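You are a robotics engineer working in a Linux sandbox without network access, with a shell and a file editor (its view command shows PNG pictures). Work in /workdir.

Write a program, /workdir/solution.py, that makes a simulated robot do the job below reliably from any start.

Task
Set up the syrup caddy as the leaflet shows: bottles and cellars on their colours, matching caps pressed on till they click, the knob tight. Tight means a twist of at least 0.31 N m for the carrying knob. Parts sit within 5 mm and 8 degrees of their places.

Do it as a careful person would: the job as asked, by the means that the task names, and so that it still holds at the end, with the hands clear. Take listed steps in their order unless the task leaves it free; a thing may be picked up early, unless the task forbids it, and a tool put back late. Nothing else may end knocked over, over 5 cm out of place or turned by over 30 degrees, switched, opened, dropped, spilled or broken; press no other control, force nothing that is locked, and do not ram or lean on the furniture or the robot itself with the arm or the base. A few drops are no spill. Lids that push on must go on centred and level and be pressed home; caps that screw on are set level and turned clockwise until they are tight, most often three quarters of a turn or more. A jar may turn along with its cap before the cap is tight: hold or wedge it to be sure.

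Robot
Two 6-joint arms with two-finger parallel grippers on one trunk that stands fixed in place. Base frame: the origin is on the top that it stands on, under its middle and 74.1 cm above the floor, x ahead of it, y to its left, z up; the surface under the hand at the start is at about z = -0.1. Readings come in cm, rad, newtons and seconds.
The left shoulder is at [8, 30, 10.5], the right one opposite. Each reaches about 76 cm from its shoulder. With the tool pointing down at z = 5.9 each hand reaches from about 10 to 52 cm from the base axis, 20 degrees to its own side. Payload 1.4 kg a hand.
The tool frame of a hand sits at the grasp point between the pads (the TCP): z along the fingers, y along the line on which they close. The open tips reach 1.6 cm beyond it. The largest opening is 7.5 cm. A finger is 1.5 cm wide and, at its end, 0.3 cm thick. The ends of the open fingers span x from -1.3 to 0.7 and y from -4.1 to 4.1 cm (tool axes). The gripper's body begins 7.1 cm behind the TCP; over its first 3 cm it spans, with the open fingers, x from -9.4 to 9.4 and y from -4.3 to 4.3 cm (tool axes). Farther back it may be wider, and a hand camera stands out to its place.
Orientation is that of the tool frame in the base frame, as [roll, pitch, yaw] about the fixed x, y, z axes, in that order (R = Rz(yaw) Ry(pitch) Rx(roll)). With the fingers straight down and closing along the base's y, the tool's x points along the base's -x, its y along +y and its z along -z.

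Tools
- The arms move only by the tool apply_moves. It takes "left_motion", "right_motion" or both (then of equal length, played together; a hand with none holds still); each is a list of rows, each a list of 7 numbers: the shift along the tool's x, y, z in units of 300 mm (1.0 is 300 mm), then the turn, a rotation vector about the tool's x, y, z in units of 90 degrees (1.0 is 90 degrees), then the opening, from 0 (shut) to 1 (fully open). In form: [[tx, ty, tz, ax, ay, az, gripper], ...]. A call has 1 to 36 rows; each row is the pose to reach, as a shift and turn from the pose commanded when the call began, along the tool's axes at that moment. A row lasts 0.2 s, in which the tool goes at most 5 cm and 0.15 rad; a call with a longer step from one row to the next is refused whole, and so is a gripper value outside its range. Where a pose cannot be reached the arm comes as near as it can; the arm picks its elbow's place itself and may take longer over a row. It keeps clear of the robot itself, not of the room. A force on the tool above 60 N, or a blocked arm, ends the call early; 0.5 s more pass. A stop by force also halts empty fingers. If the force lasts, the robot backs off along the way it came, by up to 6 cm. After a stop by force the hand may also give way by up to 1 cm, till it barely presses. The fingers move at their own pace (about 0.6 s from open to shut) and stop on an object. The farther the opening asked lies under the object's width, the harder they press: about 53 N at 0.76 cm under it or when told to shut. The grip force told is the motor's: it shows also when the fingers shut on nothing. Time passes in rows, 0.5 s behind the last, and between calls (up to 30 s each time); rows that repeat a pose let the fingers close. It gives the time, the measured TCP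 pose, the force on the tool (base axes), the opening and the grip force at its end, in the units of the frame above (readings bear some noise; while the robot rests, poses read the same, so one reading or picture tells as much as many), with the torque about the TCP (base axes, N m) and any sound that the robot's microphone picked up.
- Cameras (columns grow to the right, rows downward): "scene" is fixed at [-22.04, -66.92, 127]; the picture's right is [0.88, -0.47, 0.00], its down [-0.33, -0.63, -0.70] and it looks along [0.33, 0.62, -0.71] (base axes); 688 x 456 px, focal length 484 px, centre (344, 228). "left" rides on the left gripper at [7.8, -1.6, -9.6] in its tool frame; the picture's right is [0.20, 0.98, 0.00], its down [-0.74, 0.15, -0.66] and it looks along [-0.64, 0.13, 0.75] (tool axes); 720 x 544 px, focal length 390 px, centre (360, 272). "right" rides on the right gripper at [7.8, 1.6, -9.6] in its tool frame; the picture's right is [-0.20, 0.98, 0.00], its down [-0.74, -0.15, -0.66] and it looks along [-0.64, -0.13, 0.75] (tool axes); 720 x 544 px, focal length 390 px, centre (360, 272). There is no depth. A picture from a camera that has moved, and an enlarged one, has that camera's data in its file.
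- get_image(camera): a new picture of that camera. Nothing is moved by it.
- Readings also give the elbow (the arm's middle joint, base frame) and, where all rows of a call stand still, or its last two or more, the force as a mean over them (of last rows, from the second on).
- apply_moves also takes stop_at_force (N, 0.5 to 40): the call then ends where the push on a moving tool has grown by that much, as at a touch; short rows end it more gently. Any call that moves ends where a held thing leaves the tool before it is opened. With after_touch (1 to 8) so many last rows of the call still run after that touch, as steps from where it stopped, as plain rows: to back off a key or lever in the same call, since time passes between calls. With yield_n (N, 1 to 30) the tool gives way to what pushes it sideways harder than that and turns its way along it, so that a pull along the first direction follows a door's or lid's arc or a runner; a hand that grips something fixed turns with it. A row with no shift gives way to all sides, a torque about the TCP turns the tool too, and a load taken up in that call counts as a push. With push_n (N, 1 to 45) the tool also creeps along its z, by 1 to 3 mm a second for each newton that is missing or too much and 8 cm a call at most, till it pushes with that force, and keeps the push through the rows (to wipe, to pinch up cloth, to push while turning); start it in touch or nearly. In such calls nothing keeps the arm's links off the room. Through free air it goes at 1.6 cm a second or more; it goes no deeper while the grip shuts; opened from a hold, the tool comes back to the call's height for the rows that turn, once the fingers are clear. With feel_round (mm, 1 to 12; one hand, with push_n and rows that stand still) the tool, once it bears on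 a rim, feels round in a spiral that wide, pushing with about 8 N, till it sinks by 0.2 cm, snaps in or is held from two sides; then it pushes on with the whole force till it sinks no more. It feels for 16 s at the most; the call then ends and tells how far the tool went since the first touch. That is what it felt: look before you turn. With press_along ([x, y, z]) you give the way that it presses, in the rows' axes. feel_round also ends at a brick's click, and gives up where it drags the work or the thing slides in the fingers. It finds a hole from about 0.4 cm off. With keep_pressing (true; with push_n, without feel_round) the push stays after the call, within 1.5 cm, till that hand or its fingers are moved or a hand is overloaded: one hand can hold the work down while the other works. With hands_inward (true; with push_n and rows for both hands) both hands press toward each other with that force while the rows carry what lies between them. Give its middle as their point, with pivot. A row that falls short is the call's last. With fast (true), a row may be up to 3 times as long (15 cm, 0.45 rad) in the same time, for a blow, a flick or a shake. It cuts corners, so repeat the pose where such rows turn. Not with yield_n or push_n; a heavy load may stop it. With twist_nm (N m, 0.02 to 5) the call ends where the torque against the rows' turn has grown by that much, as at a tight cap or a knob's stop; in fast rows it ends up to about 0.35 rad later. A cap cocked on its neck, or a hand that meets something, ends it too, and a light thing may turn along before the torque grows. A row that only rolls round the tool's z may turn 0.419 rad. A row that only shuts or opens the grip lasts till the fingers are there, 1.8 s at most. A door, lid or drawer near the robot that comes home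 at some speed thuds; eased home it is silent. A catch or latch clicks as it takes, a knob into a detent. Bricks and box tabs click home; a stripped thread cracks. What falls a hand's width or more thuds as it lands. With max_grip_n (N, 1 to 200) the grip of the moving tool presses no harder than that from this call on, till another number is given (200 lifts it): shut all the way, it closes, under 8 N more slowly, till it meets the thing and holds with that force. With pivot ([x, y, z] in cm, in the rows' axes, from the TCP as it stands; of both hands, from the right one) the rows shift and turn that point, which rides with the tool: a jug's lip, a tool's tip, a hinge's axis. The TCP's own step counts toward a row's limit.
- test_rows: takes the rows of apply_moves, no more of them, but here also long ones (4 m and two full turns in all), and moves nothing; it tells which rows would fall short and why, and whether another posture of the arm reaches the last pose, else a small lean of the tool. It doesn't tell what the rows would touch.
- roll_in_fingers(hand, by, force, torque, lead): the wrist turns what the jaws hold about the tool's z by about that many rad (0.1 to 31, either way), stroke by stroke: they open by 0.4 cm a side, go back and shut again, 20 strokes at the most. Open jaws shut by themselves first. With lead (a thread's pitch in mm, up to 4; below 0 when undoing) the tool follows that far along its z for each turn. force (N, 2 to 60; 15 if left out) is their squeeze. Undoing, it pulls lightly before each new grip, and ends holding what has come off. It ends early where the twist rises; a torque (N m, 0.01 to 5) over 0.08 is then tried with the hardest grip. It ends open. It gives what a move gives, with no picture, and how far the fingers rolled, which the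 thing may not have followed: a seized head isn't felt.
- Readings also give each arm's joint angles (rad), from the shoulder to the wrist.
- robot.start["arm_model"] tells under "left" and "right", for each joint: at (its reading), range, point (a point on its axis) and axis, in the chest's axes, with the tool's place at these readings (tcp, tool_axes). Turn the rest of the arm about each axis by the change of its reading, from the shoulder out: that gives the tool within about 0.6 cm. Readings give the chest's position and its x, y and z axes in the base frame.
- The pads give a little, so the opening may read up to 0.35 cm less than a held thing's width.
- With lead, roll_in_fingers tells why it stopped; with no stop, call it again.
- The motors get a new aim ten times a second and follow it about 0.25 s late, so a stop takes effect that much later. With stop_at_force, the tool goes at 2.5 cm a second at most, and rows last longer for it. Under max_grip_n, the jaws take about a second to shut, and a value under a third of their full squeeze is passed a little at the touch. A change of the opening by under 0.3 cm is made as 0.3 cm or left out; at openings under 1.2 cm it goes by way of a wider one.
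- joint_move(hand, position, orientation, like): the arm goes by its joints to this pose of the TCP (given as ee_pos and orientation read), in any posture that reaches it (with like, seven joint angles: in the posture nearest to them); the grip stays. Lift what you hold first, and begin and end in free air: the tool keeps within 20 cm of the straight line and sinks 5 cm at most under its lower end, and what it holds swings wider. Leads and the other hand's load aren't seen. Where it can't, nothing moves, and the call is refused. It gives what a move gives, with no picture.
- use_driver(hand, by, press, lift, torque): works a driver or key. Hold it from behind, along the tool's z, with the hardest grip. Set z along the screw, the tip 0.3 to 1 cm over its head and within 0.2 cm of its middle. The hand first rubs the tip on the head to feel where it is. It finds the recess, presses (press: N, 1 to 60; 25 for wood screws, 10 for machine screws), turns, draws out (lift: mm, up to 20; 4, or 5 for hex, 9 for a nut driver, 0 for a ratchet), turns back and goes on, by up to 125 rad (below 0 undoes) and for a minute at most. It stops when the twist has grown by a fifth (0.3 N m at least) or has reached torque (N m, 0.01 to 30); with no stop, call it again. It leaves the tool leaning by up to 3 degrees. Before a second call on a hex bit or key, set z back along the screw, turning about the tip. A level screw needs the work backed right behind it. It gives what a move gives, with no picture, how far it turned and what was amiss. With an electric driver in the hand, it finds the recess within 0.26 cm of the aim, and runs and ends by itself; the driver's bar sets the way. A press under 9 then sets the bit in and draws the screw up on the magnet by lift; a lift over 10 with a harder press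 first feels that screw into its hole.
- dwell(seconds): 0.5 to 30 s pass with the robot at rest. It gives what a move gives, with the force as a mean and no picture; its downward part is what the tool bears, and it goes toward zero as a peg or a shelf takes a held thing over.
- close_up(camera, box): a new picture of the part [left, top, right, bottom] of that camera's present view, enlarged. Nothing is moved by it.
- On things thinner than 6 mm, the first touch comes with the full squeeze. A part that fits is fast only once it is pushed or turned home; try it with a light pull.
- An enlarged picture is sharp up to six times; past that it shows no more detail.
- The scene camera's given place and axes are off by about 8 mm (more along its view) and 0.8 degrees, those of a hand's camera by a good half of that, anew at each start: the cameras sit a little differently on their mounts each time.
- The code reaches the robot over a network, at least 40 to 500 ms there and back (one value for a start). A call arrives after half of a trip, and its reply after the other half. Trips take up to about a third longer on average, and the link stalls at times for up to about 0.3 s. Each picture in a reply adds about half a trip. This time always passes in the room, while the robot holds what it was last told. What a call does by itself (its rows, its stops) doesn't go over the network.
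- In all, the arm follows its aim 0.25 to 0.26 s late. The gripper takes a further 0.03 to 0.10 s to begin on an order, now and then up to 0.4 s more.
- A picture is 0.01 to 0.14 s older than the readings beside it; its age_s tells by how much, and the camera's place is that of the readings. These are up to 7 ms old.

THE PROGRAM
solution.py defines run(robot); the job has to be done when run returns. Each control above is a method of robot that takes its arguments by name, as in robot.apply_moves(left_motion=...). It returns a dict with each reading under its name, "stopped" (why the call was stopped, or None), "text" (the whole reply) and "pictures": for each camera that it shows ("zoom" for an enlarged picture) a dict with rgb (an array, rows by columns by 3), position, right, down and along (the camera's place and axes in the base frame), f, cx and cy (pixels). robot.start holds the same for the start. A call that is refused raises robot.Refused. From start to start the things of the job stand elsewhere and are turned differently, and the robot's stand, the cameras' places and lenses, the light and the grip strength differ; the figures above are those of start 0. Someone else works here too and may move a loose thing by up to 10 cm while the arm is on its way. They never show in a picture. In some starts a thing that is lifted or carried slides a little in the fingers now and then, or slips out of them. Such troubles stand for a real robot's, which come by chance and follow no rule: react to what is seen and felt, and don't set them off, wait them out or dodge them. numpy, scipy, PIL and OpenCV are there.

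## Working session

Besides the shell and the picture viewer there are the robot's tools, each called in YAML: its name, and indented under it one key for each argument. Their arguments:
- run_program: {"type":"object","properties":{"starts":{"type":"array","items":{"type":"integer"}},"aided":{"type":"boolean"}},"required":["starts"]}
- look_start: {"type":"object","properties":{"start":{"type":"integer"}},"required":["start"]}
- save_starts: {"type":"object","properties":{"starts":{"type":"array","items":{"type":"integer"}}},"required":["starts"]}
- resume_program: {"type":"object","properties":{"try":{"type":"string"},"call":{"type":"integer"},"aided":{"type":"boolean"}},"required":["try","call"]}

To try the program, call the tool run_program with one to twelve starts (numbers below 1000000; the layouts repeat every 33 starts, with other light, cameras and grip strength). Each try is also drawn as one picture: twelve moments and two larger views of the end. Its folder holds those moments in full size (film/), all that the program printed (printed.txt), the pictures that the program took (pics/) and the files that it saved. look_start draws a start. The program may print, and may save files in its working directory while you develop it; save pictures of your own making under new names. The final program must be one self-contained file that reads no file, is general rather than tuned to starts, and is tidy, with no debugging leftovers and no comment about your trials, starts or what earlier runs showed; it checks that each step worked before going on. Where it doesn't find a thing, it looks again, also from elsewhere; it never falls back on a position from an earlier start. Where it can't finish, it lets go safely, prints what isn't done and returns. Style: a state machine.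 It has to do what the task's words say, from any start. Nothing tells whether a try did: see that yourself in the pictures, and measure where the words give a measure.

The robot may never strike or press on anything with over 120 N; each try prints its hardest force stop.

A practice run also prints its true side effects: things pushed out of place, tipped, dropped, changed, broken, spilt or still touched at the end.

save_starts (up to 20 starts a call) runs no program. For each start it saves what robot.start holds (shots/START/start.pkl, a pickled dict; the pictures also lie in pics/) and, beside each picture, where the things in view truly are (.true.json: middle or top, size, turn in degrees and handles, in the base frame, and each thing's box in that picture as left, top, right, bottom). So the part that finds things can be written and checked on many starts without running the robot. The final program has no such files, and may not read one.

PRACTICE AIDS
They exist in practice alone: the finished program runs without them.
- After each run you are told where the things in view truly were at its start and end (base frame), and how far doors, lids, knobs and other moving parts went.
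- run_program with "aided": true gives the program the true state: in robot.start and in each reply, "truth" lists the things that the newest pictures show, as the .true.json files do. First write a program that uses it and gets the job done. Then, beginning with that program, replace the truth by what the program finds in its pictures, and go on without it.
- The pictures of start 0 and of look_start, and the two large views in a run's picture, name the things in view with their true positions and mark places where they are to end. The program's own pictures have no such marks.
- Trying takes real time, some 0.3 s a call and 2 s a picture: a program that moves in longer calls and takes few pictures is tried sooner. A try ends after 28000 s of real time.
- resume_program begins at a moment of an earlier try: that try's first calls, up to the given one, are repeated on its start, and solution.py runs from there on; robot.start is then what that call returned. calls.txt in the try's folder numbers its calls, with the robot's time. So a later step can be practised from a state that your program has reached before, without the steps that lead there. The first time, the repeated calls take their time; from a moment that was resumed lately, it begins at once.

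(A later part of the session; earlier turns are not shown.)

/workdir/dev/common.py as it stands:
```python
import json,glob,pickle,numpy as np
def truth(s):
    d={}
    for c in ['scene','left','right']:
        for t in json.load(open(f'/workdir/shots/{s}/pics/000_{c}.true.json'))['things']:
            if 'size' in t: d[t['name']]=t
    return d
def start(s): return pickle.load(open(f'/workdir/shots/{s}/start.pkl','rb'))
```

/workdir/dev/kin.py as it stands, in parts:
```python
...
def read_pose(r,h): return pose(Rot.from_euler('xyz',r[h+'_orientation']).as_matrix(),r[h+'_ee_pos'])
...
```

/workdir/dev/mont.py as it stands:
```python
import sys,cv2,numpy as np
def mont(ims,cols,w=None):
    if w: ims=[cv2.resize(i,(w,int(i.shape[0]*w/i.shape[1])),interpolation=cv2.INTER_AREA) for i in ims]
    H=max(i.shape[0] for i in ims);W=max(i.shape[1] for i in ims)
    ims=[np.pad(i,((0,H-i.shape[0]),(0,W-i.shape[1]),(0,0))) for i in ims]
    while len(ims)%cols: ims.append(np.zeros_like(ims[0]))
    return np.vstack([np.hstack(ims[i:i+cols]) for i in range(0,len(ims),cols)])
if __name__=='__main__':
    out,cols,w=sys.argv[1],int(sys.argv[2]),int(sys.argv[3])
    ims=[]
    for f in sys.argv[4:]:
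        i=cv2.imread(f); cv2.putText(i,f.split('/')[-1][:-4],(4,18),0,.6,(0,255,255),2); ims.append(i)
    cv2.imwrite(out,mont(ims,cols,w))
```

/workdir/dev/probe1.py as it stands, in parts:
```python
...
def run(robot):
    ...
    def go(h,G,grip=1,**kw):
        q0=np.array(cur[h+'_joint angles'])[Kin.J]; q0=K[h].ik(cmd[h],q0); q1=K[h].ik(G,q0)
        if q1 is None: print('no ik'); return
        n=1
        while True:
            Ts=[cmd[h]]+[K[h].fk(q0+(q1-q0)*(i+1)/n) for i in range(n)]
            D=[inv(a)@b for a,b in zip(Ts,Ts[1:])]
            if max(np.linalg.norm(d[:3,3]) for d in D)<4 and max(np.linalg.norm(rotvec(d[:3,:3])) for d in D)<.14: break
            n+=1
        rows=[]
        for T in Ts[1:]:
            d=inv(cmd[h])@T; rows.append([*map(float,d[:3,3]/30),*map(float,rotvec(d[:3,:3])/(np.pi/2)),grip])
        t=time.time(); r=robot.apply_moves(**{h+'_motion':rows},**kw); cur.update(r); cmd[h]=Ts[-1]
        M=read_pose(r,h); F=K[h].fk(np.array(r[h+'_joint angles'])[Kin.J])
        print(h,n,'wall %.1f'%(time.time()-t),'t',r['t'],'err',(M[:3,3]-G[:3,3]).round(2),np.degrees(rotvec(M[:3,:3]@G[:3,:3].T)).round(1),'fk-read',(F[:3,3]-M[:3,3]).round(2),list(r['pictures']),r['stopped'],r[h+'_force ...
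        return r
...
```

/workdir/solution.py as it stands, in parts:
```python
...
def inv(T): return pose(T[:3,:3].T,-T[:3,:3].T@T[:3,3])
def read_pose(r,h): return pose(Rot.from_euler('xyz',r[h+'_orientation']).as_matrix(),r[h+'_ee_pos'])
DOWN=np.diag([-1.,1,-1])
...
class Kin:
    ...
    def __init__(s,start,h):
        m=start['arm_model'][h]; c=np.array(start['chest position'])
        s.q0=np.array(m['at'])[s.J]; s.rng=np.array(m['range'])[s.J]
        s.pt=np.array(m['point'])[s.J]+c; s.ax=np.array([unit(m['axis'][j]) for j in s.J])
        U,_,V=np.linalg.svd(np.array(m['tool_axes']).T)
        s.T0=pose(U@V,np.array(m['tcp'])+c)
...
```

View /workdir/pics/m.png

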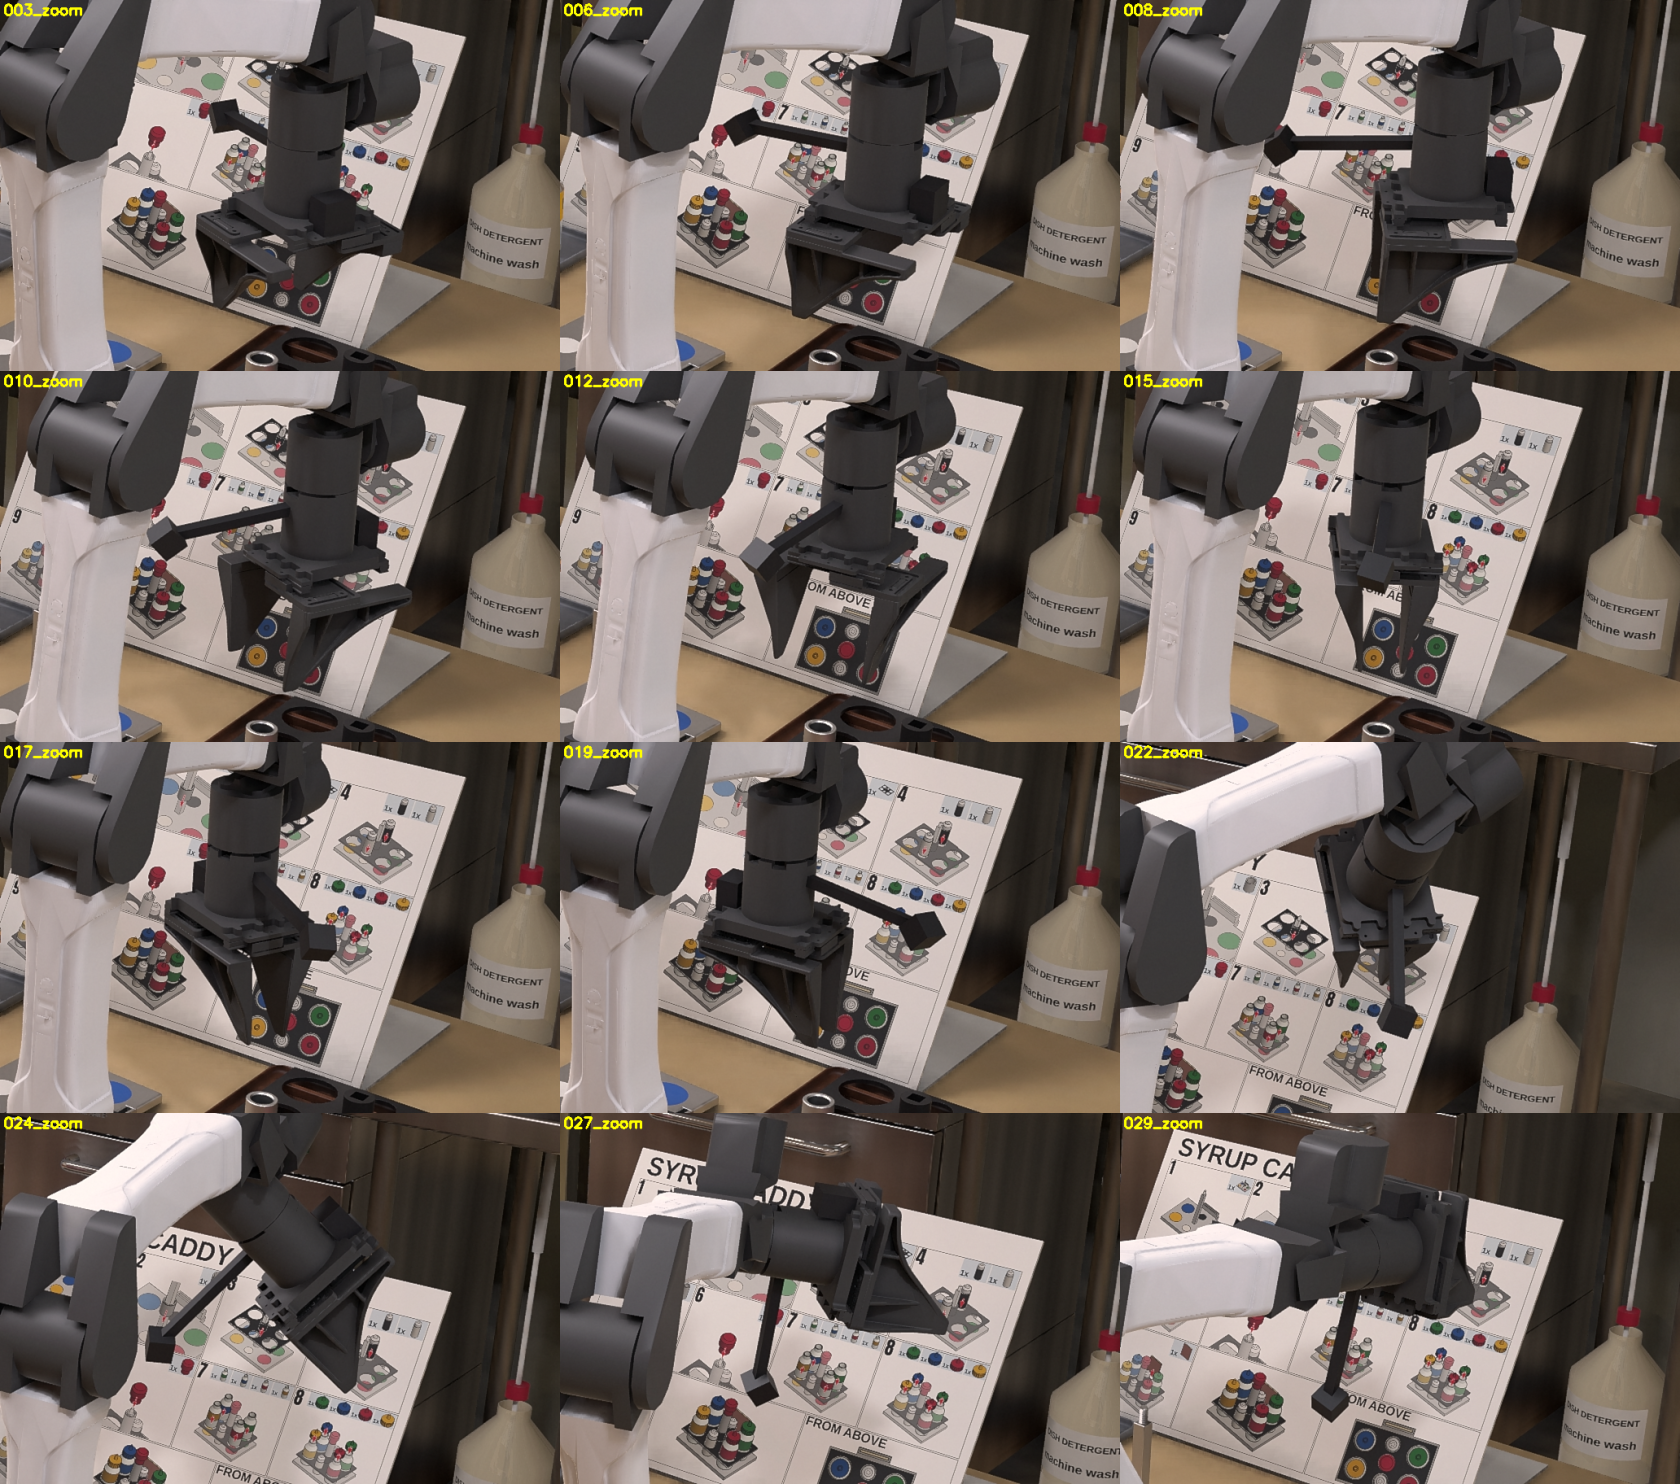

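```bash
cd /workdir/dev; cat > ov_grip.py <<'E'
from kin import *
import pickle,cv2
from mont import mont
log=pickle.load(open('../runs/005_start4/grip.pkl','rb'))
def proj(c,P):
    d=P-c['position']; z=d@c['along']; return np.stack([c['cx']+c['f']*(d@c['right'])/z,c['cy']+c['f']*(d@c['down'])/z],-1)
ims=[]
for k,plane in((2,'xz'),(5,'yz'),(10,'xz'),(4,'yz')):
    r,c=log[k]; T=read_pose(r,'right'); w=r['right_gripper_width']
    S=2; im=cv2.resize(c['rgb'][:,:,::-1],None,fx=S,fy=S,interpolation=cv2.INTER_CUBIC); im=(255*(im/255.)**.6).astype(np.uint8)
    def L(a,b,col):
        p=proj(c,np.array([a,b])@T[:3,:3].T+T[:3,3])*S; cv2.line(im,tuple(p[0].astype(int)),tuple(p[1].astype(int)),col,1,cv2.LINE_AA)
    if plane=='xz':
        y=w/2*np.sign((c['position']-T[:3,3])@T[:3,1])
        for x in range(-10,11,2): L([x,y,2],[x,y,-22],(0,0,255) if x==0 else (0,200,0))
        for z in range(-22,3,2): L([-10,y,z],[10,y,z],(0,0,255) if z==0 else (0,200,0))
    else:
        for y in range(-8,9,2): L([.7,y,2],[.7,y,-12],(0,0,255) if y==0 else (0,200,0))
        for z in range(-12,3,2): L([.7,-8,z],[.7,8,z],(0,0,255) if z==0 else (0,200,0))
    ims.append(im[:,300:1150])
cv2.imwrite('../pics/m.png',mont(ims,2))
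E
python3 ov_grip.py
```

```text
(no output)
```

View /workdir/pics/m.png

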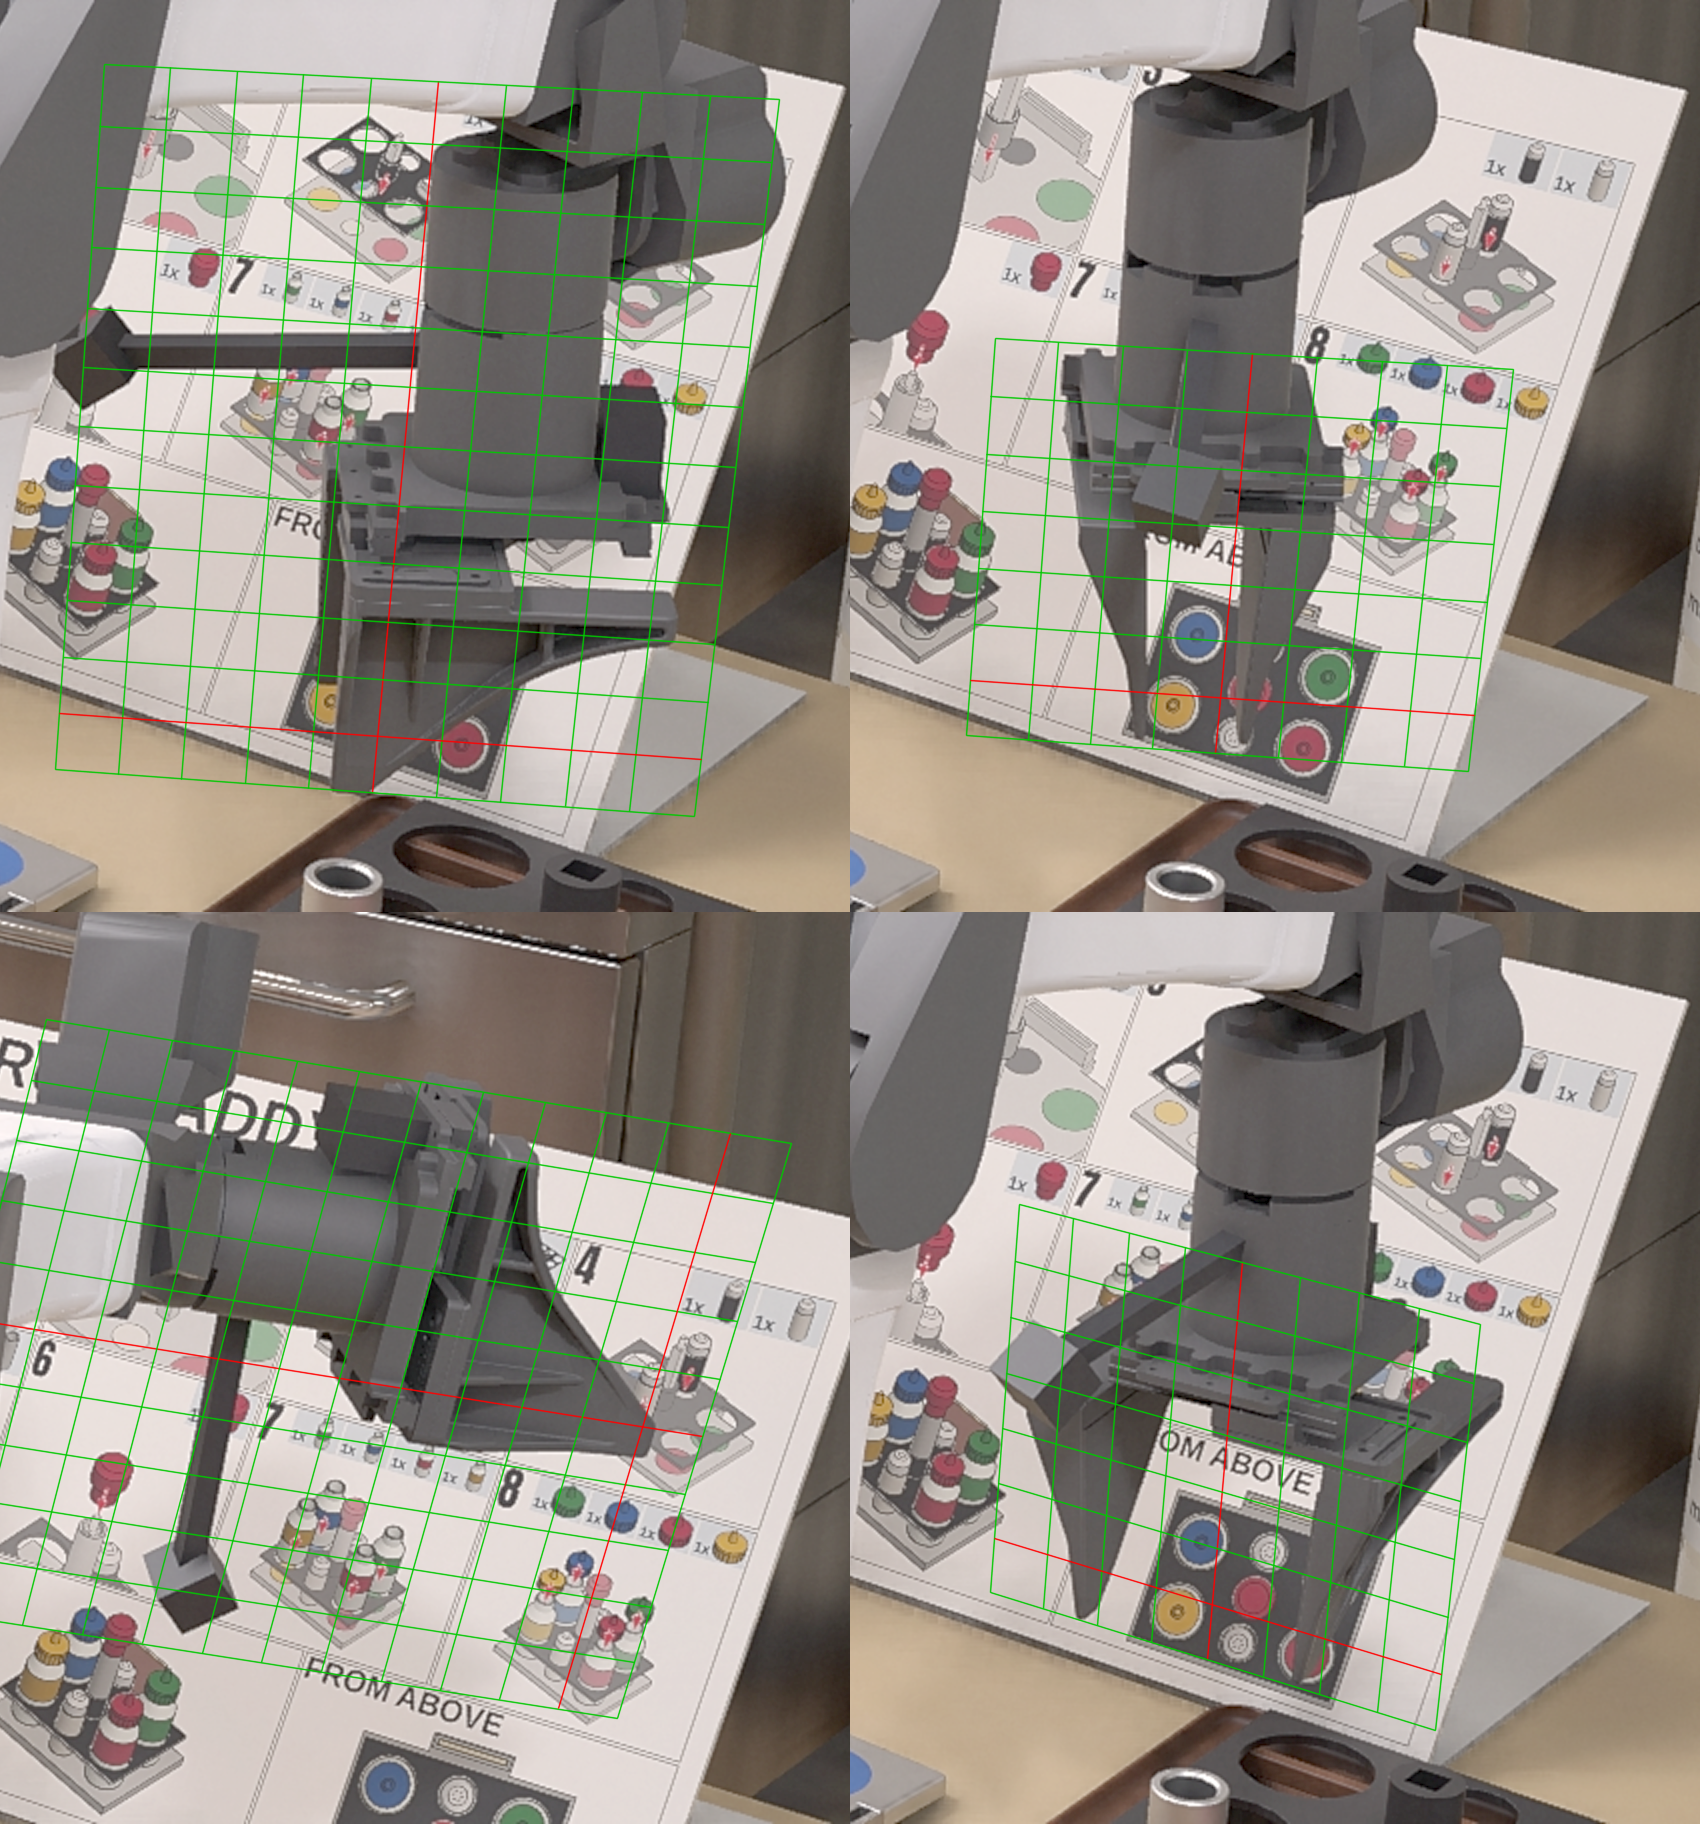

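```bash
cd /workdir/dev; cat > leaf.py <<'E'
from common import *
from kin import *
import cv2
from mont import mont
# rectified top views of the scene picture in the guide-plate frame
tiles=[]
for s in (0,1,3,4,6,8,12,14,17,18,19,9):
    st=start(s); c=st['pictures']['scene']; d=truth(s); z0=d['syrup caddy base']['foot_top_z'][0]
    X,Y=np.meshgrid(np.arange(80,0,-.2),np.arange(55,-55,-.2),indexing='ij')
    P=np.stack([X,Y,np.full_like(X,z0)],-1)-c['position']; z=P@c['along']
    im=cv2.remap(c['rgb'][:,:,::-1],(c['cx']+c['f']*(P@c['right'])/z-.5).astype('f4'),(c['cy']+c['f']*(P@c['down'])/z-.5).astype('f4'),cv2.INTER_CUBIC)
    for x in range(10,80,10): cv2.line(im,(0,(80-x)*5),(550,(80-x)*5),(0,255,255) if x!=50 else (0,0,255),1)
    for y in range(-50,60,10): cv2.line(im,((55-y)*5,0),((55-y)*5,400),(0,255,255) if y else (0,0,255),1)
    cv2.putText(im,str(s),(5,20),0,.7,(0,0,255),2); tiles.append(im)
cv2.imwrite('../pics/m.png',mont(tiles,3))
E
python3 leaf.py
```

```text
(no output)
```

View /workdir/pics/m.png

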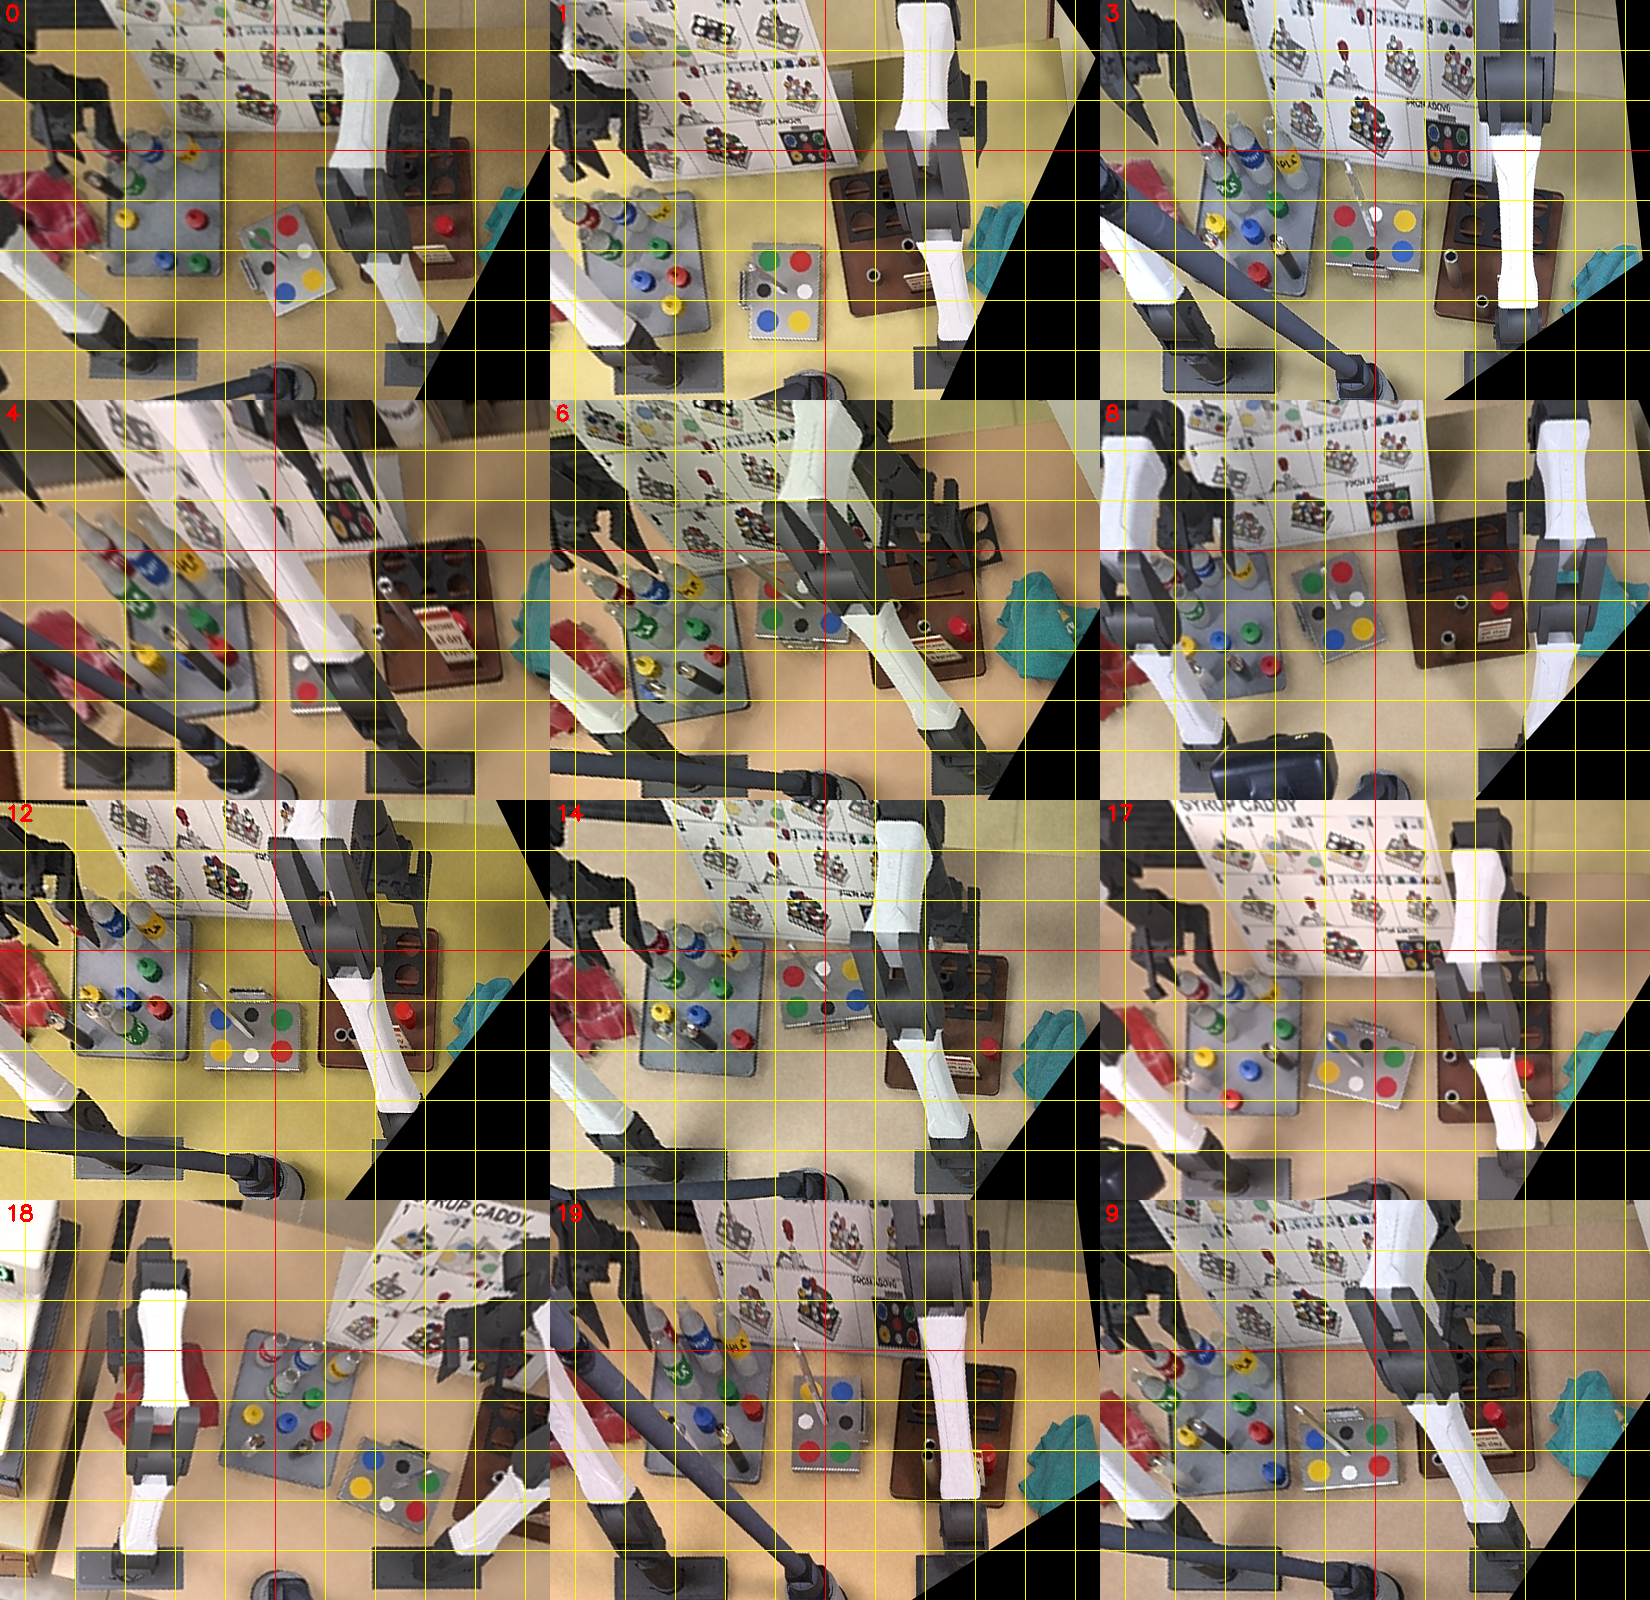

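```bash
cd /workdir/dev; cat > p0_geom.py <<'E'
import itertools
import time

import cv2
import numpy as np
from scipy import ndimage
from scipy.spatial.transform import Rotation

# Lengths are in cm, angles in rad; poses are 4 x 4 matrices.
DEG = np.pi / 180
UP = np.array([0.0, 0.0, 1.0])
HANDS = ("left", "right")


# ---------------------------------------------------------------- geometry

def unit(v):
    v = np.asarray(v, float)
    return v / np.maximum(np.linalg.norm(v, axis=-1, keepdims=True), 1e-12)


def wrap(angle, period=2 * np.pi):
    return (angle + period / 2) % period - period / 2


def shift(x=0.0, y=0.0, z=0.0):
    """A pure translation; the arguments may be arrays."""
    xyz = np.stack(np.broadcast_arrays(x, y, z), -1)
    T = np.broadcast_to(np.eye(4), xyz.shape[:-1] + (4, 4)).copy()
    T[..., :3, 3] = xyz
    return T


def turn(axis, angle):
    """A pure rotation about the x (0), y (1) or z (2) axis; the angle may be an array."""
    c, s = np.cos(angle), np.sin(angle)
    T = np.broadcast_to(np.eye(4), np.shape(c) + (4, 4)).copy()
    i, j = (axis + 1) % 3, (axis + 2) % 3
    T[..., i, i], T[..., j, j], T[..., i, j], T[..., j, i] = c, c, -s, s
    return T


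def from_vector(v):
    """The pose with translation v[:3] and rotation vector v[3:]."""
    T = shift(*v[:3])
    T[:3, :3] = cv2.Rodrigues(np.array(v[3:6], float))[0]
    return T


def to_vector(T):
    return np.r_[T[:3, 3], Rotation.from_matrix(T[:3, :3]).as_rotvec()]


def inverse(T):
    out = np.array(T)
    out[..., :3, :3] = np.swapaxes(T[..., :3, :3], -1, -2)
    out[..., :3, 3] = -np.einsum("...ij,...j->...i", out[..., :3, :3], T[..., :3, 3])
    return out


def apply(T, points):
    points = np.asarray(points, float)
    if points.ndim == 1:
        return T[..., :3, :3] @ points + T[..., :3, 3]
    return points @ np.swapaxes(T[..., :3, :3], -1, -2) + T[..., None, :3, 3]


def yaw_of(T):
    return np.arctan2(T[1, 0], T[0, 0])


def hand_turn(yaw, tilt):
    """Fingers down, swung forward by tilt towards the heading yaw; they close level."""
    return turn(2, yaw) @ turn(1, np.pi - np.asarray(tilt))


def read_pose(reply, hand):
    T = shift(*reply[hand + "_ee_pos"])
    T[:3, :3] = Rotation.from_euler("xyz", reply[hand + "_orientation"]).as_matrix()
    return T


# -------------------------------------------------------------- kinematics

class Chain:
    """One arm: base yaw, shoulder, elbow, wrist pitch, wrist yaw and roll."""

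    def __init__(self, start, hand):
        model = start["arm_model"][hand]
        at, point = np.array(model["at"]), np.array(model["point"]) + start["chest position"]
        axes = np.array(model["tool_axes"])
        tcp = np.array(model["tcp"]) + start["chest position"]
        self.foot = np.r_[point[0, :2], 0.0]
        self.shoulder = np.array([np.linalg.norm(point[1, :2] - point[0, :2]), 0.0, point[1, 2]])
        self.upper = np.linalg.norm(point[3] - point[1])
        self.fore = np.linalg.norm(point[4] - point[3])
        self.bend = np.arccos(unit(point[3] - point[1]) @ unit(point[4] - point[3])) - at[3]
        self.wrist = (point[5] - point[4]) @ axes[2]
        self.tool = np.array([(tcp - point[6]) @ axes[0], 0.0, (tcp - point[5]) @ axes[2]])
        span = np.array(model["range"])
        self.high = np.array([2.4, span[1, 1], span[3, 1], span[4, 1], np.ptp(span[5]) / 2, span[6, 1]])
        self.low = np.array([-2.4, span[1, 0], 0.12 - self.bend, span[4, 0], -self.high[4], span[6, 0]])

    def frames(self, q):
        """The frames at the shoulder, elbow, wrist pitch, wrist centre and tool."""
        q = np.moveaxis(np.asarray(q, float), -1, 0)
        shoulder = shift(*self.foot) @ turn(2, q[0]) @ shift(*self.shoulder) @ turn(1, q[1])
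        elbow = shoulder @ shift(z=self.upper) @ turn(1, q[2] + self.bend)
        pitch = elbow @ shift(z=self.fore) @ turn(1, q[3] - self.bend)
        centre = pitch @ shift(z=self.wrist) @ turn(0, q[4])
        return shoulder, elbow, pitch, centre, centre @ turn(2, q[5]) @ shift(*self.tool)

    def forward(self, q):
        return self.frames(q)[-1]

    def solve(self, T):
        """The joints for tool poses; out of reach gives an elbow angle below its limit."""
        centre = apply(T, -self.tool) - self.foot
        yaw = np.arctan2(centre[..., 1], centre[..., 0])
        R = (turn(2, -yaw) @ T)[..., :3, :3]
        pitch = np.arctan2(R[..., 0, 2], R[..., 2, 2]) % (2 * np.pi)
        side = -np.arcsin(np.clip(R[..., 1, 2], -1, 1))
        roll = np.arctan2(R[..., 1, 0], R[..., 1, 1])
        x = np.hypot(centre[..., 0], centre[..., 1]) - self.shoulder[0] - self.wrist * np.sin(pitch)
        z = centre[..., 2] - self.shoulder[2] - self.wrist * np.cos(pitch)
        cosine = (x * x + z * z - self.upper ** 2 - self.fore ** 2) / (2 * self.upper * self.fore)
        fold = np.arccos(np.clip(cosine, -1, 1))
        lift = np.arctan2(x, z) - np.arctan2(self.fore * np.sin(fold), self.upper + self.fore * np.cos(fold))
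        elbow = fold - self.bend - np.maximum(cosine - 1, 0)
        return np.stack([yaw, lift, elbow, pitch - lift - fold + self.bend, side, roll], -1)

    def room(self, q):
        """How far the joints are from their nearest limit."""
        return np.minimum(q - self.low, self.high - q).min(-1)
E
cat > t1.py <<'E'
from common import *
from p0_geom import *
for s in (0,1,5):
  st=start(s)
  for h in HANDS:
    C=Chain(st,h); T=read_pose(st,h); q=C.solve(T); print(q.round(3),st[h+'_joint angles'],np.abs(C.forward(q)-T).max().round(6)); 
  print(vars(C))
q=np.random.uniform(C.low,C.high,(1000,6))*[.5,.5,.7,.9,.9,1]; q[:,2]=np.abs(q[:,2])+.3
e=np.abs(C.solve(C.forward(q))-q).max(1); print((e<1e-6).mean())
E
python3 t1.py
cat > probe2.py <<'E'
import pickle
def hand_points(w=7.5):
    P=[]
    for sg in(-1,1):
        for x,z,th in((.5,1.6,.3),(-.8,1.6,.3),(.6,-2,1.2),(-4.3,-2,.8),(.7,-5.8,2.5),(-5,-5.8,2.5),(-9.5,-4.4,1.5)):
            P+=[(x,sg*w/2,z),(x,sg*(w/2+th),z)]
    P+=[(x,y,z) for x in(-9.4,-4.4,.8) for y in(-4.3,0,4.3) for z in(-7.1,-9)]
    P+=[(x,y,-10.5) for x in(2,4,6,8,10) for y in(-2,2)]+[(8.6,0,-9)]
    return np.array(P)
def run(robot):
    st=robot.start; C={h:Chain(st,h) for h in HANDS}; cmd={h:read_pose(st,h) for h in HANDS}
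    tr={t['name']:t for t in st['truth']}; base=tr['syrup caddy base']; bc=np.array(base['centre']); bc[2]-=6.2
    rng=np.random.default_rng(1); HP=hand_points(); log=[]; cur=dict(st)
    def safe(T):
        P=apply(T,HP).reshape(-1,3); d=np.hypot(*(P[:,:2]-bc[:2]).T)
        return ((P[:,2]>np.where(d<6.5,17,np.where(np.abs(P[:,1]-bc[1])<10,5,12.5)))&(P[:,0]<46+.25*P[:,2])&(P[:,0]>10)).all()
    def path(h,G):
        q0,q1=C[h].solve(cmd[h]),C[h].solve(G); n=1
        while True:
            Ts=C[h].forward(np.linspace(q0,q1,n+1)); D=np.array([to_vector(d) for d in inverse(Ts[:-1])@Ts[1:]])
            if np.linalg.norm(D[:,:3],axis=1).max()<4 and np.linalg.norm(D[:,3:],axis=1).max()<.14: return Ts[1:]
            n+=1
    def go(h,G,pic=True):
        rows=[[*map(float,to_vector(inverse(cmd[h])@T)/np.r_[[30]*3,[np.pi/2]*3]),1] for T in path(h,G)]
        r=robot.apply_moves(**{h+'_motion':rows}); cmd[h]=G; cur.update(r)
        if r['stopped']: print(r['stopped'])
        e=dict(h=h,cmd=G,r={k:v for k,v in r.items() if k not in('pictures','truth')})
        if pic:
            g=robot.get_image(camera=h); p=g['pictures'][h]; e['r2']={k:v for k,v in g.items() if k not in('pictures','truth')}
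            e['pic']=dict(p,rgb=cv2.imencode('.png',p['rgb'])[1])
        log.append(e)
    for h in HANDS:
        side=1 if h=='left' else -1
        home=shift(36,30*side,24)@hand_turn(0,30*DEG); go(h,home,False)
        cam0=st['pictures'][h]; M=shift(*cam0['position']); M[:3,:3]=np.array([cam0['right'],cam0['down'],cam0['along']]).T; M=inverse(read_pose(st,h))@M
        n=0; tries=0
        while n<26 and tries<400000:
            tries+=1
            G=shift(*(bc+rng.uniform([-22,-25,6],[14,25,30])))@turn(2,rng.uniform(-2.8,2.8))@turn(1,rng.uniform(-.35,.35))@hand_turn(0,rng.uniform(0,.5))@turn(0,rng.uniform(-.3,.3))
            c=apply(inverse(G@M),bc)
            if not(14<c[2]<36 and abs(c[0]/c[2])<.4 and -.45<c[1]/c[2]<-.2): continue
            if C[h].room(C[h].solve(G))<.08 or not safe(G): continue
            Ts=path(h,G)
            if len(Ts)>30 or not safe(Ts): continue
            go(h,G); n+=1
            if n in(5,15):
                for k in range(6):
                    for sg in(1,-1) if n==5 else(-1,1):
                        if (k%2==0)!=(n==5): continue
                        q=C[h].solve(G); q[k]+=.025*sg; go(h,C[h].forward(q),False); go(h,G)
        print(h,n,tries)
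        up=shift(cmd[h][0,3],cmd[h][1,3],30)@hand_turn(C[h].solve(cmd[h])[0],50*DEG)
        for z in np.arange(cmd[h][2,3],36,2):
            for t in(30,40,50):
                up=shift(cmd[h][0,3],cmd[h][1,3],z)@hand_turn(C[h].solve(cmd[h])[0],t*DEG)
                if C[h].room(C[h].solve(up))>.05 and safe(path(h,up)):
                    old=cmd[h]; cmd[h]=up; ok=safe(path(h,home)); cmd[h]=old
                    if ok: break
            else: continue
            break
        go(h,up,False); go(h,home,False)
    pickle.dump(dict(start={k:v for k,v in st.items() if k!='pictures'},log=log),open('cal.pkl','wb'))
E
cat p0_geom.py probe2.py > ../solution.py
```

```text
[-0.007  0.442  1.292  1.424  0.006 -0.006] [0.007, 0.442, 0.0, 1.292, 1.424, 1.566, 0.007] 0.0
[ 0.008  0.461  1.252  1.45  -0.006  0.006] [0.007, 0.461, 0.0, 1.253, 1.45, 1.566, 0.005] 0.0
{'foot': array([  6.  , -30.01,   0.  ]), 'shoulder': array([ 2.0001,  0.    , 10.51  ]), 'upper': np.float64(26.403795181753704), 'fore': np.float64(25.222935990879414), 'bend': np.float64(-0.24006645873946608), 'wrist': np.float64(7.400715999999997), 'tool': array([ 4.402249,  0.      , 16.635189]), 'high': array([2.4    , 2.05949, 3.05433, 1.53589, 1.53589, 2.05949]), 'low': array([-2.4       , -1.53589   ,  0.36006646, -1.53589   , -1.53589   ,
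       -2.05949   ])}
[-0.008  0.431  1.372  1.345  0.006 -0.006] [0.007, 0.431, 0.0, 1.37, 1.346, 1.566, 0.007] 0.0
[ 0.007  0.453  1.287  1.422 -0.004  0.006] [0.007, 0.454, 0.0, 1.286, 1.424, 1.567, 0.005] 0.0
{'foot': array([  6.  , -29.99,   0.  ]), 'shoulder': array([ 2.0001,  0.    , 10.51  ]), 'upper': np.float64(26.40045832935482), 'fore': np.float64(25.22566351951916), 'bend': np.float64(-0.24046013514551023), 'wrist': np.float64(7.397899999999997), 'tool': array([ 4.392111,  0.      , 16.632143]), 'high': array([2.4    , 2.05949, 3.05433, 1.53589, 1.53589, 2.05949]), 'low': array([-2.4       , -1.53589   ,  0.36046014, -1.53589   , -1.53589   ,
       -2.05949   ])}
[ 1.03   0.384  1.401  1.346 -0.009  1.028] [-1.03, 0.386, 0.0, 1.401, 1.344, 1.58, -1.028] 0.0
[ 0.006  0.452  1.289  1.43  -0.006  0.007] [0.007, 0.452, 0.0, 1.288, 1.431, 1.566, 0.007] 0.0
{'foot': array([  6.  , -29.98,   0.  ]), 'shoulder': array([ 2.0001,  0.    , 10.5   ]), 'upper': np.float64(26.405283562196413), 'fore': np.float64(25.222628728980652), 'bend': np.float64(-0.2399735649464012), 'wrist': np.float64(7.395261999999995), 'tool': array([ 4.391662,  0.      , 16.635641]), 'high': array([2.4    , 2.05949, 3.05433, 1.53589, 1.53589, 2.05949]), 'low': array([-2.4       , -1.53589   ,  0.35997356, -1.53589   , -1.53589   ,
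       -2.05949   ])}
0.9
```

run_program:
  starts: [0,12,17]
  aided: true

```text
start 0: the program ran to its end; ended at 155 s after 182 calls; force stops 0; side effects: none; picture: runs/006_start0/film.png
truly, at the start (base frame, cm): syrup caddy base middle [25.6, 1.6, 7.2], turned 27.0 degrees; maple syrup bottle middle [45.4, 19.2, 5.1], turned -89.0 degrees; cherry syrup bottle middle [45.1, 33.2, 5.1], turned -89.0 degrees; blueberry syrup bottle middle [45.2, 26.2, 5.1], turned -89.0 degrees; apple syrup bottle middle [38.9, 29.5, 5.1], turned -89.0 degrees; small salt cellar middle [25.0, 35.2, 4.0], turned -60.0 degrees; small pepper cellar middle [38.5, 35.6, 4.0], turned -45.0 degrees; guide plate middle [43.3, -23.8, 2.8], turned -86.0 degrees; hotcake sign middle [26.4, -29.6, 4.1], turned -86.0 degrees; yellow pour cap middle [33.1, 32.9, 2.0], turned -89.0 degrees; red pour cap middle [33.4, 18.9, 2.0], turned -89.0 degrees; blue pour cap middle [25.3, 24.9, 2.0], turned 60.0 degrees; green pour cap middle [24.7, 18.2, 2.0], turned 149.0 degrees; carrying knob middle [32.5, -31.1, 2.3], turned -86.0 degrees; grey drying tray middle [36.2, 26.0, 0.5], turned -89.0 degrees; brown drying tray middle [36.5, -24.3, 0.7], turned -86.0 degrees
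truly, at the end (base frame, cm): syrup caddy base middle [25.6, 1.6, 7.2], turned 27.0 degrees; maple syrup bottle middle [45.4, 19.2, 5.1], turned -89.0 degrees; cherry syrup bottle middle [45.1, 33.2, 5.1], turned -89.0 degrees; blueberry syrup bottle middle [45.2, 26.2, 5.1], turned -89.0 degrees; apple syrup bottle middle [38.9, 29.5, 5.1], turned -89.0 degrees; small salt cellar middle [25.0, 35.2, 4.0], turned -60.0 degrees; small pepper cellar middle [38.5, 35.6, 4.0], turned -45.0 degrees; guide plate middle [43.3, -23.8, 2.8], turned -86.0 degrees; short spacer middle [27.5, -21.6, 1.6], turned -152.0 degrees; long spacer middle [29.2, -15.9, 3.4], turned -150.0 degrees; hotcake sign middle [26.4, -29.6, 4.1], turned -86.0 degrees; yellow pour cap middle [33.1, 32.9, 2.0], turned -89.0 degrees; red pour cap middle [33.4, 18.9, 2.0], turned -89.0 degrees; blue pour cap middle [25.3, 24.9, 2.0], turned 60.0 degrees; green pour cap middle [24.7, 18.2, 2.0], turned 149.0 degrees; carrying knob middle [32.5, -31.1, 2.3], turned -86.0 degrees
left 26 9790
right 26 10480

start 12: the program ran to its end; ended at 169 s after 182 calls; force stops 0; side effects: none; picture: runs/006_start12/film.png
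truly, at the start (base frame, cm): syrup caddy base middle [30.6, 4.5, 7.2], turned -90.0 degrees; maple syrup bottle middle [48.2, 21.4, 5.1], turned -92.0 degrees; cherry syrup bottle middle [48.7, 35.4, 5.1], turned -92.0 degrees; blueberry syrup bottle middle [48.5, 28.4, 5.1], turned -92.0 degrees; apple syrup bottle middle [28.0, 24.8, 5.1], turned -137.0 degrees; small salt cellar middle [31.0, 31.1, 4.0], turned -76.0 degrees; small pepper cellar middle [28.5, 37.7, 4.0], turned 67.0 degrees; guide plate middle [44.6, -20.5, 2.8], turned -92.0 degrees; short spacer middle [28.9, -14.1, 1.6], turned -176.0 degrees; long spacer middle [26.6, -18.3, 3.4], turned -17.0 degrees; hotcake sign middle [27.2, -24.5, 4.1], turned -92.0 degrees; yellow pour cap middle [36.7, 35.8, 2.0], turned -92.0 degrees; red pour cap middle [34.9, 22.6, 2.0], turned 39.0 degrees; blue pour cap middle [36.5, 28.8, 2.0], turned -92.0 degrees; green pour cap middle [42.3, 24.6, 2.0], turned -92.0 degrees; carrying knob middle [33.1, -26.7, 2.3], turned -92.0 degrees
truly, at the end (base frame, cm): syrup caddy base middle [30.6, 4.5, 7.2], turned -90.0 degrees; maple syrup bottle middle [48.2, 21.4, 5.1], turned -92.0 degrees; cherry syrup bottle middle [48.7, 35.4, 5.1], turned -92.0 degrees; blueberry syrup bottle middle [48.5, 28.4, 5.1], turned -92.0 degrees; apple syrup bottle middle [28.0, 24.8, 5.1], turned -137.0 degrees; small salt cellar middle [31.0, 31.1, 4.0], turned -76.0 degrees; small pepper cellar middle [28.5, 37.7, 4.0], turned 67.0 degrees; guide plate middle [44.6, -20.5, 2.8], turned -92.0 degrees; short spacer middle [28.9, -14.1, 1.6], turned -176.0 degrees; long spacer middle [26.6, -18.3, 3.4], turned -17.0 degrees; hotcake sign middle [27.2, -24.5, 4.1], turned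 -92.0 degrees; yellow pour cap middle [36.7, 35.8, 2.0], turned -92.0 degrees; red pour cap middle [34.9, 22.6, 2.0], turned 39.0 degrees; blue pour cap middle [36.5, 28.8, 2.0], turned -92.0 degrees; green pour cap middle [42.3, 24.6, 2.0], turned -92.0 degrees; carrying knob middle [33.1, -26.7, 2.3], turned -92.0 degrees
left 26 6685
right 26 9511

start 17: the program ran to its end; ended at 194 s after 182 calls; force stops 0; side effects: none; picture: runs/006_start17/film.png
truly, at the start (base frame, cm): syrup caddy base middle [29.4, 4.0, 6.6], turned -105.0 degrees; maple syrup bottle middle [41.7, 21.1, 4.5], turned -91.0 degrees; cherry syrup bottle middle [42.0, 35.1, 4.5], turned -91.0 degrees; blueberry syrup bottle middle [41.8, 28.1, 4.5], turned -91.0 degrees; apple syrup bottle middle [35.6, 31.7, 4.5], turned -91.0 degrees; small salt cellar middle [24.7, 36.0, 3.4], turned 34.0 degrees; small pepper cellar middle [29.0, 19.4, 3.4], turned 118.0 degrees; guide plate middle [39.5, -26.7, 2.2], turned 1.0 degrees; short spacer middle [29.5, -14.0, 1.0], turned 135.0 degrees; long spacer middle [20.0, -15.6, 2.8], turned 43.0 degrees; hotcake sign middle [20.6, -26.9, 3.5], turned -89.0 degrees; yellow pour cap middle [30.0, 35.4, 1.4], turned -91.0 degrees; red pour cap middle [21.7, 30.1, 1.4], turned -149.0 degrees; blue pour cap middle [27.5, 26.4, 1.4], turned -3.0 degrees; green pour cap middle [35.8, 19.7, 1.4], turned -171.0 degrees; carrying knob middle [26.6, -28.8, 1.7], turned -89.0 degrees
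truly, at the end (base frame, cm): syrup caddy base middle [34.5, 4.3, 6.6], turned -107.0 degrees; maple syrup bottle middle [41.7, 21.1, 4.5], turned -91.0 degrees; cherry syrup bottle middle [42.0, 35.1, 4.5], turned -91.0 degrees; blueberry syrup bottle middle [41.8, 28.1, 4.5], turned -91.0 degrees; apple syrup bottle middle [35.6, 31.7, 4.5], turned -91.0 degrees; small salt cellar middle [24.7, 36.0, 3.4], turned 34.0 degrees; small pepper cellar middle [29.0, 19.4, 3.4], turned 118.0 degrees; guide plate middle [39.5, -26.7, 2.2], turned 1.0 degrees; hotcake sign middle [20.6, -26.9, 3.5], turned -89.0 degrees; yellow pour cap middle [30.0, 35.4, 1.4], turned -91.0 degrees; red pour cap middle [21.7, 30.1, 1.4], turned -149.0 degrees; blue pour cap middle [27.5, 26.4, 1.4], turned -3.0 degrees; green pour cap middle [35.8, 19.7, 1.4], turned -171.0 degrees; carrying knob middle [26.6, -28.8, 1.7], turned -89.0 degrees; grey drying tray middle [32.9, 28.3, -0.1], turned -91.0 degrees; brown drying tray middle [31.0, -22.3, 0.1], turned -89.0 degrees
left 26 7853
right 26 10989
```

```bash
cd /workdir; ls runs; du -sh runs; df -h . | tail -1
```

```text
002_start1
003_start3
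004_start4
005_start4
006_start0
006_start12
006_start17
327M	runs
/dev/vda        252G  1.8G   80G   3% /
```

```bash
cd /workdir; python3 dev/mont.py pics/m.png 4 440 $(ls runs/006_start0/pics/*_left.png | sed -n '2p;4p;15p;28p') $(ls runs/006_start12/pics/*_right.png | sed -n '2p;4p;15p;28p') $(ls runs/006_start17/pics/*_left.png | sed -n '2p;4p;15p;28p')
```

```text
(no output)
```

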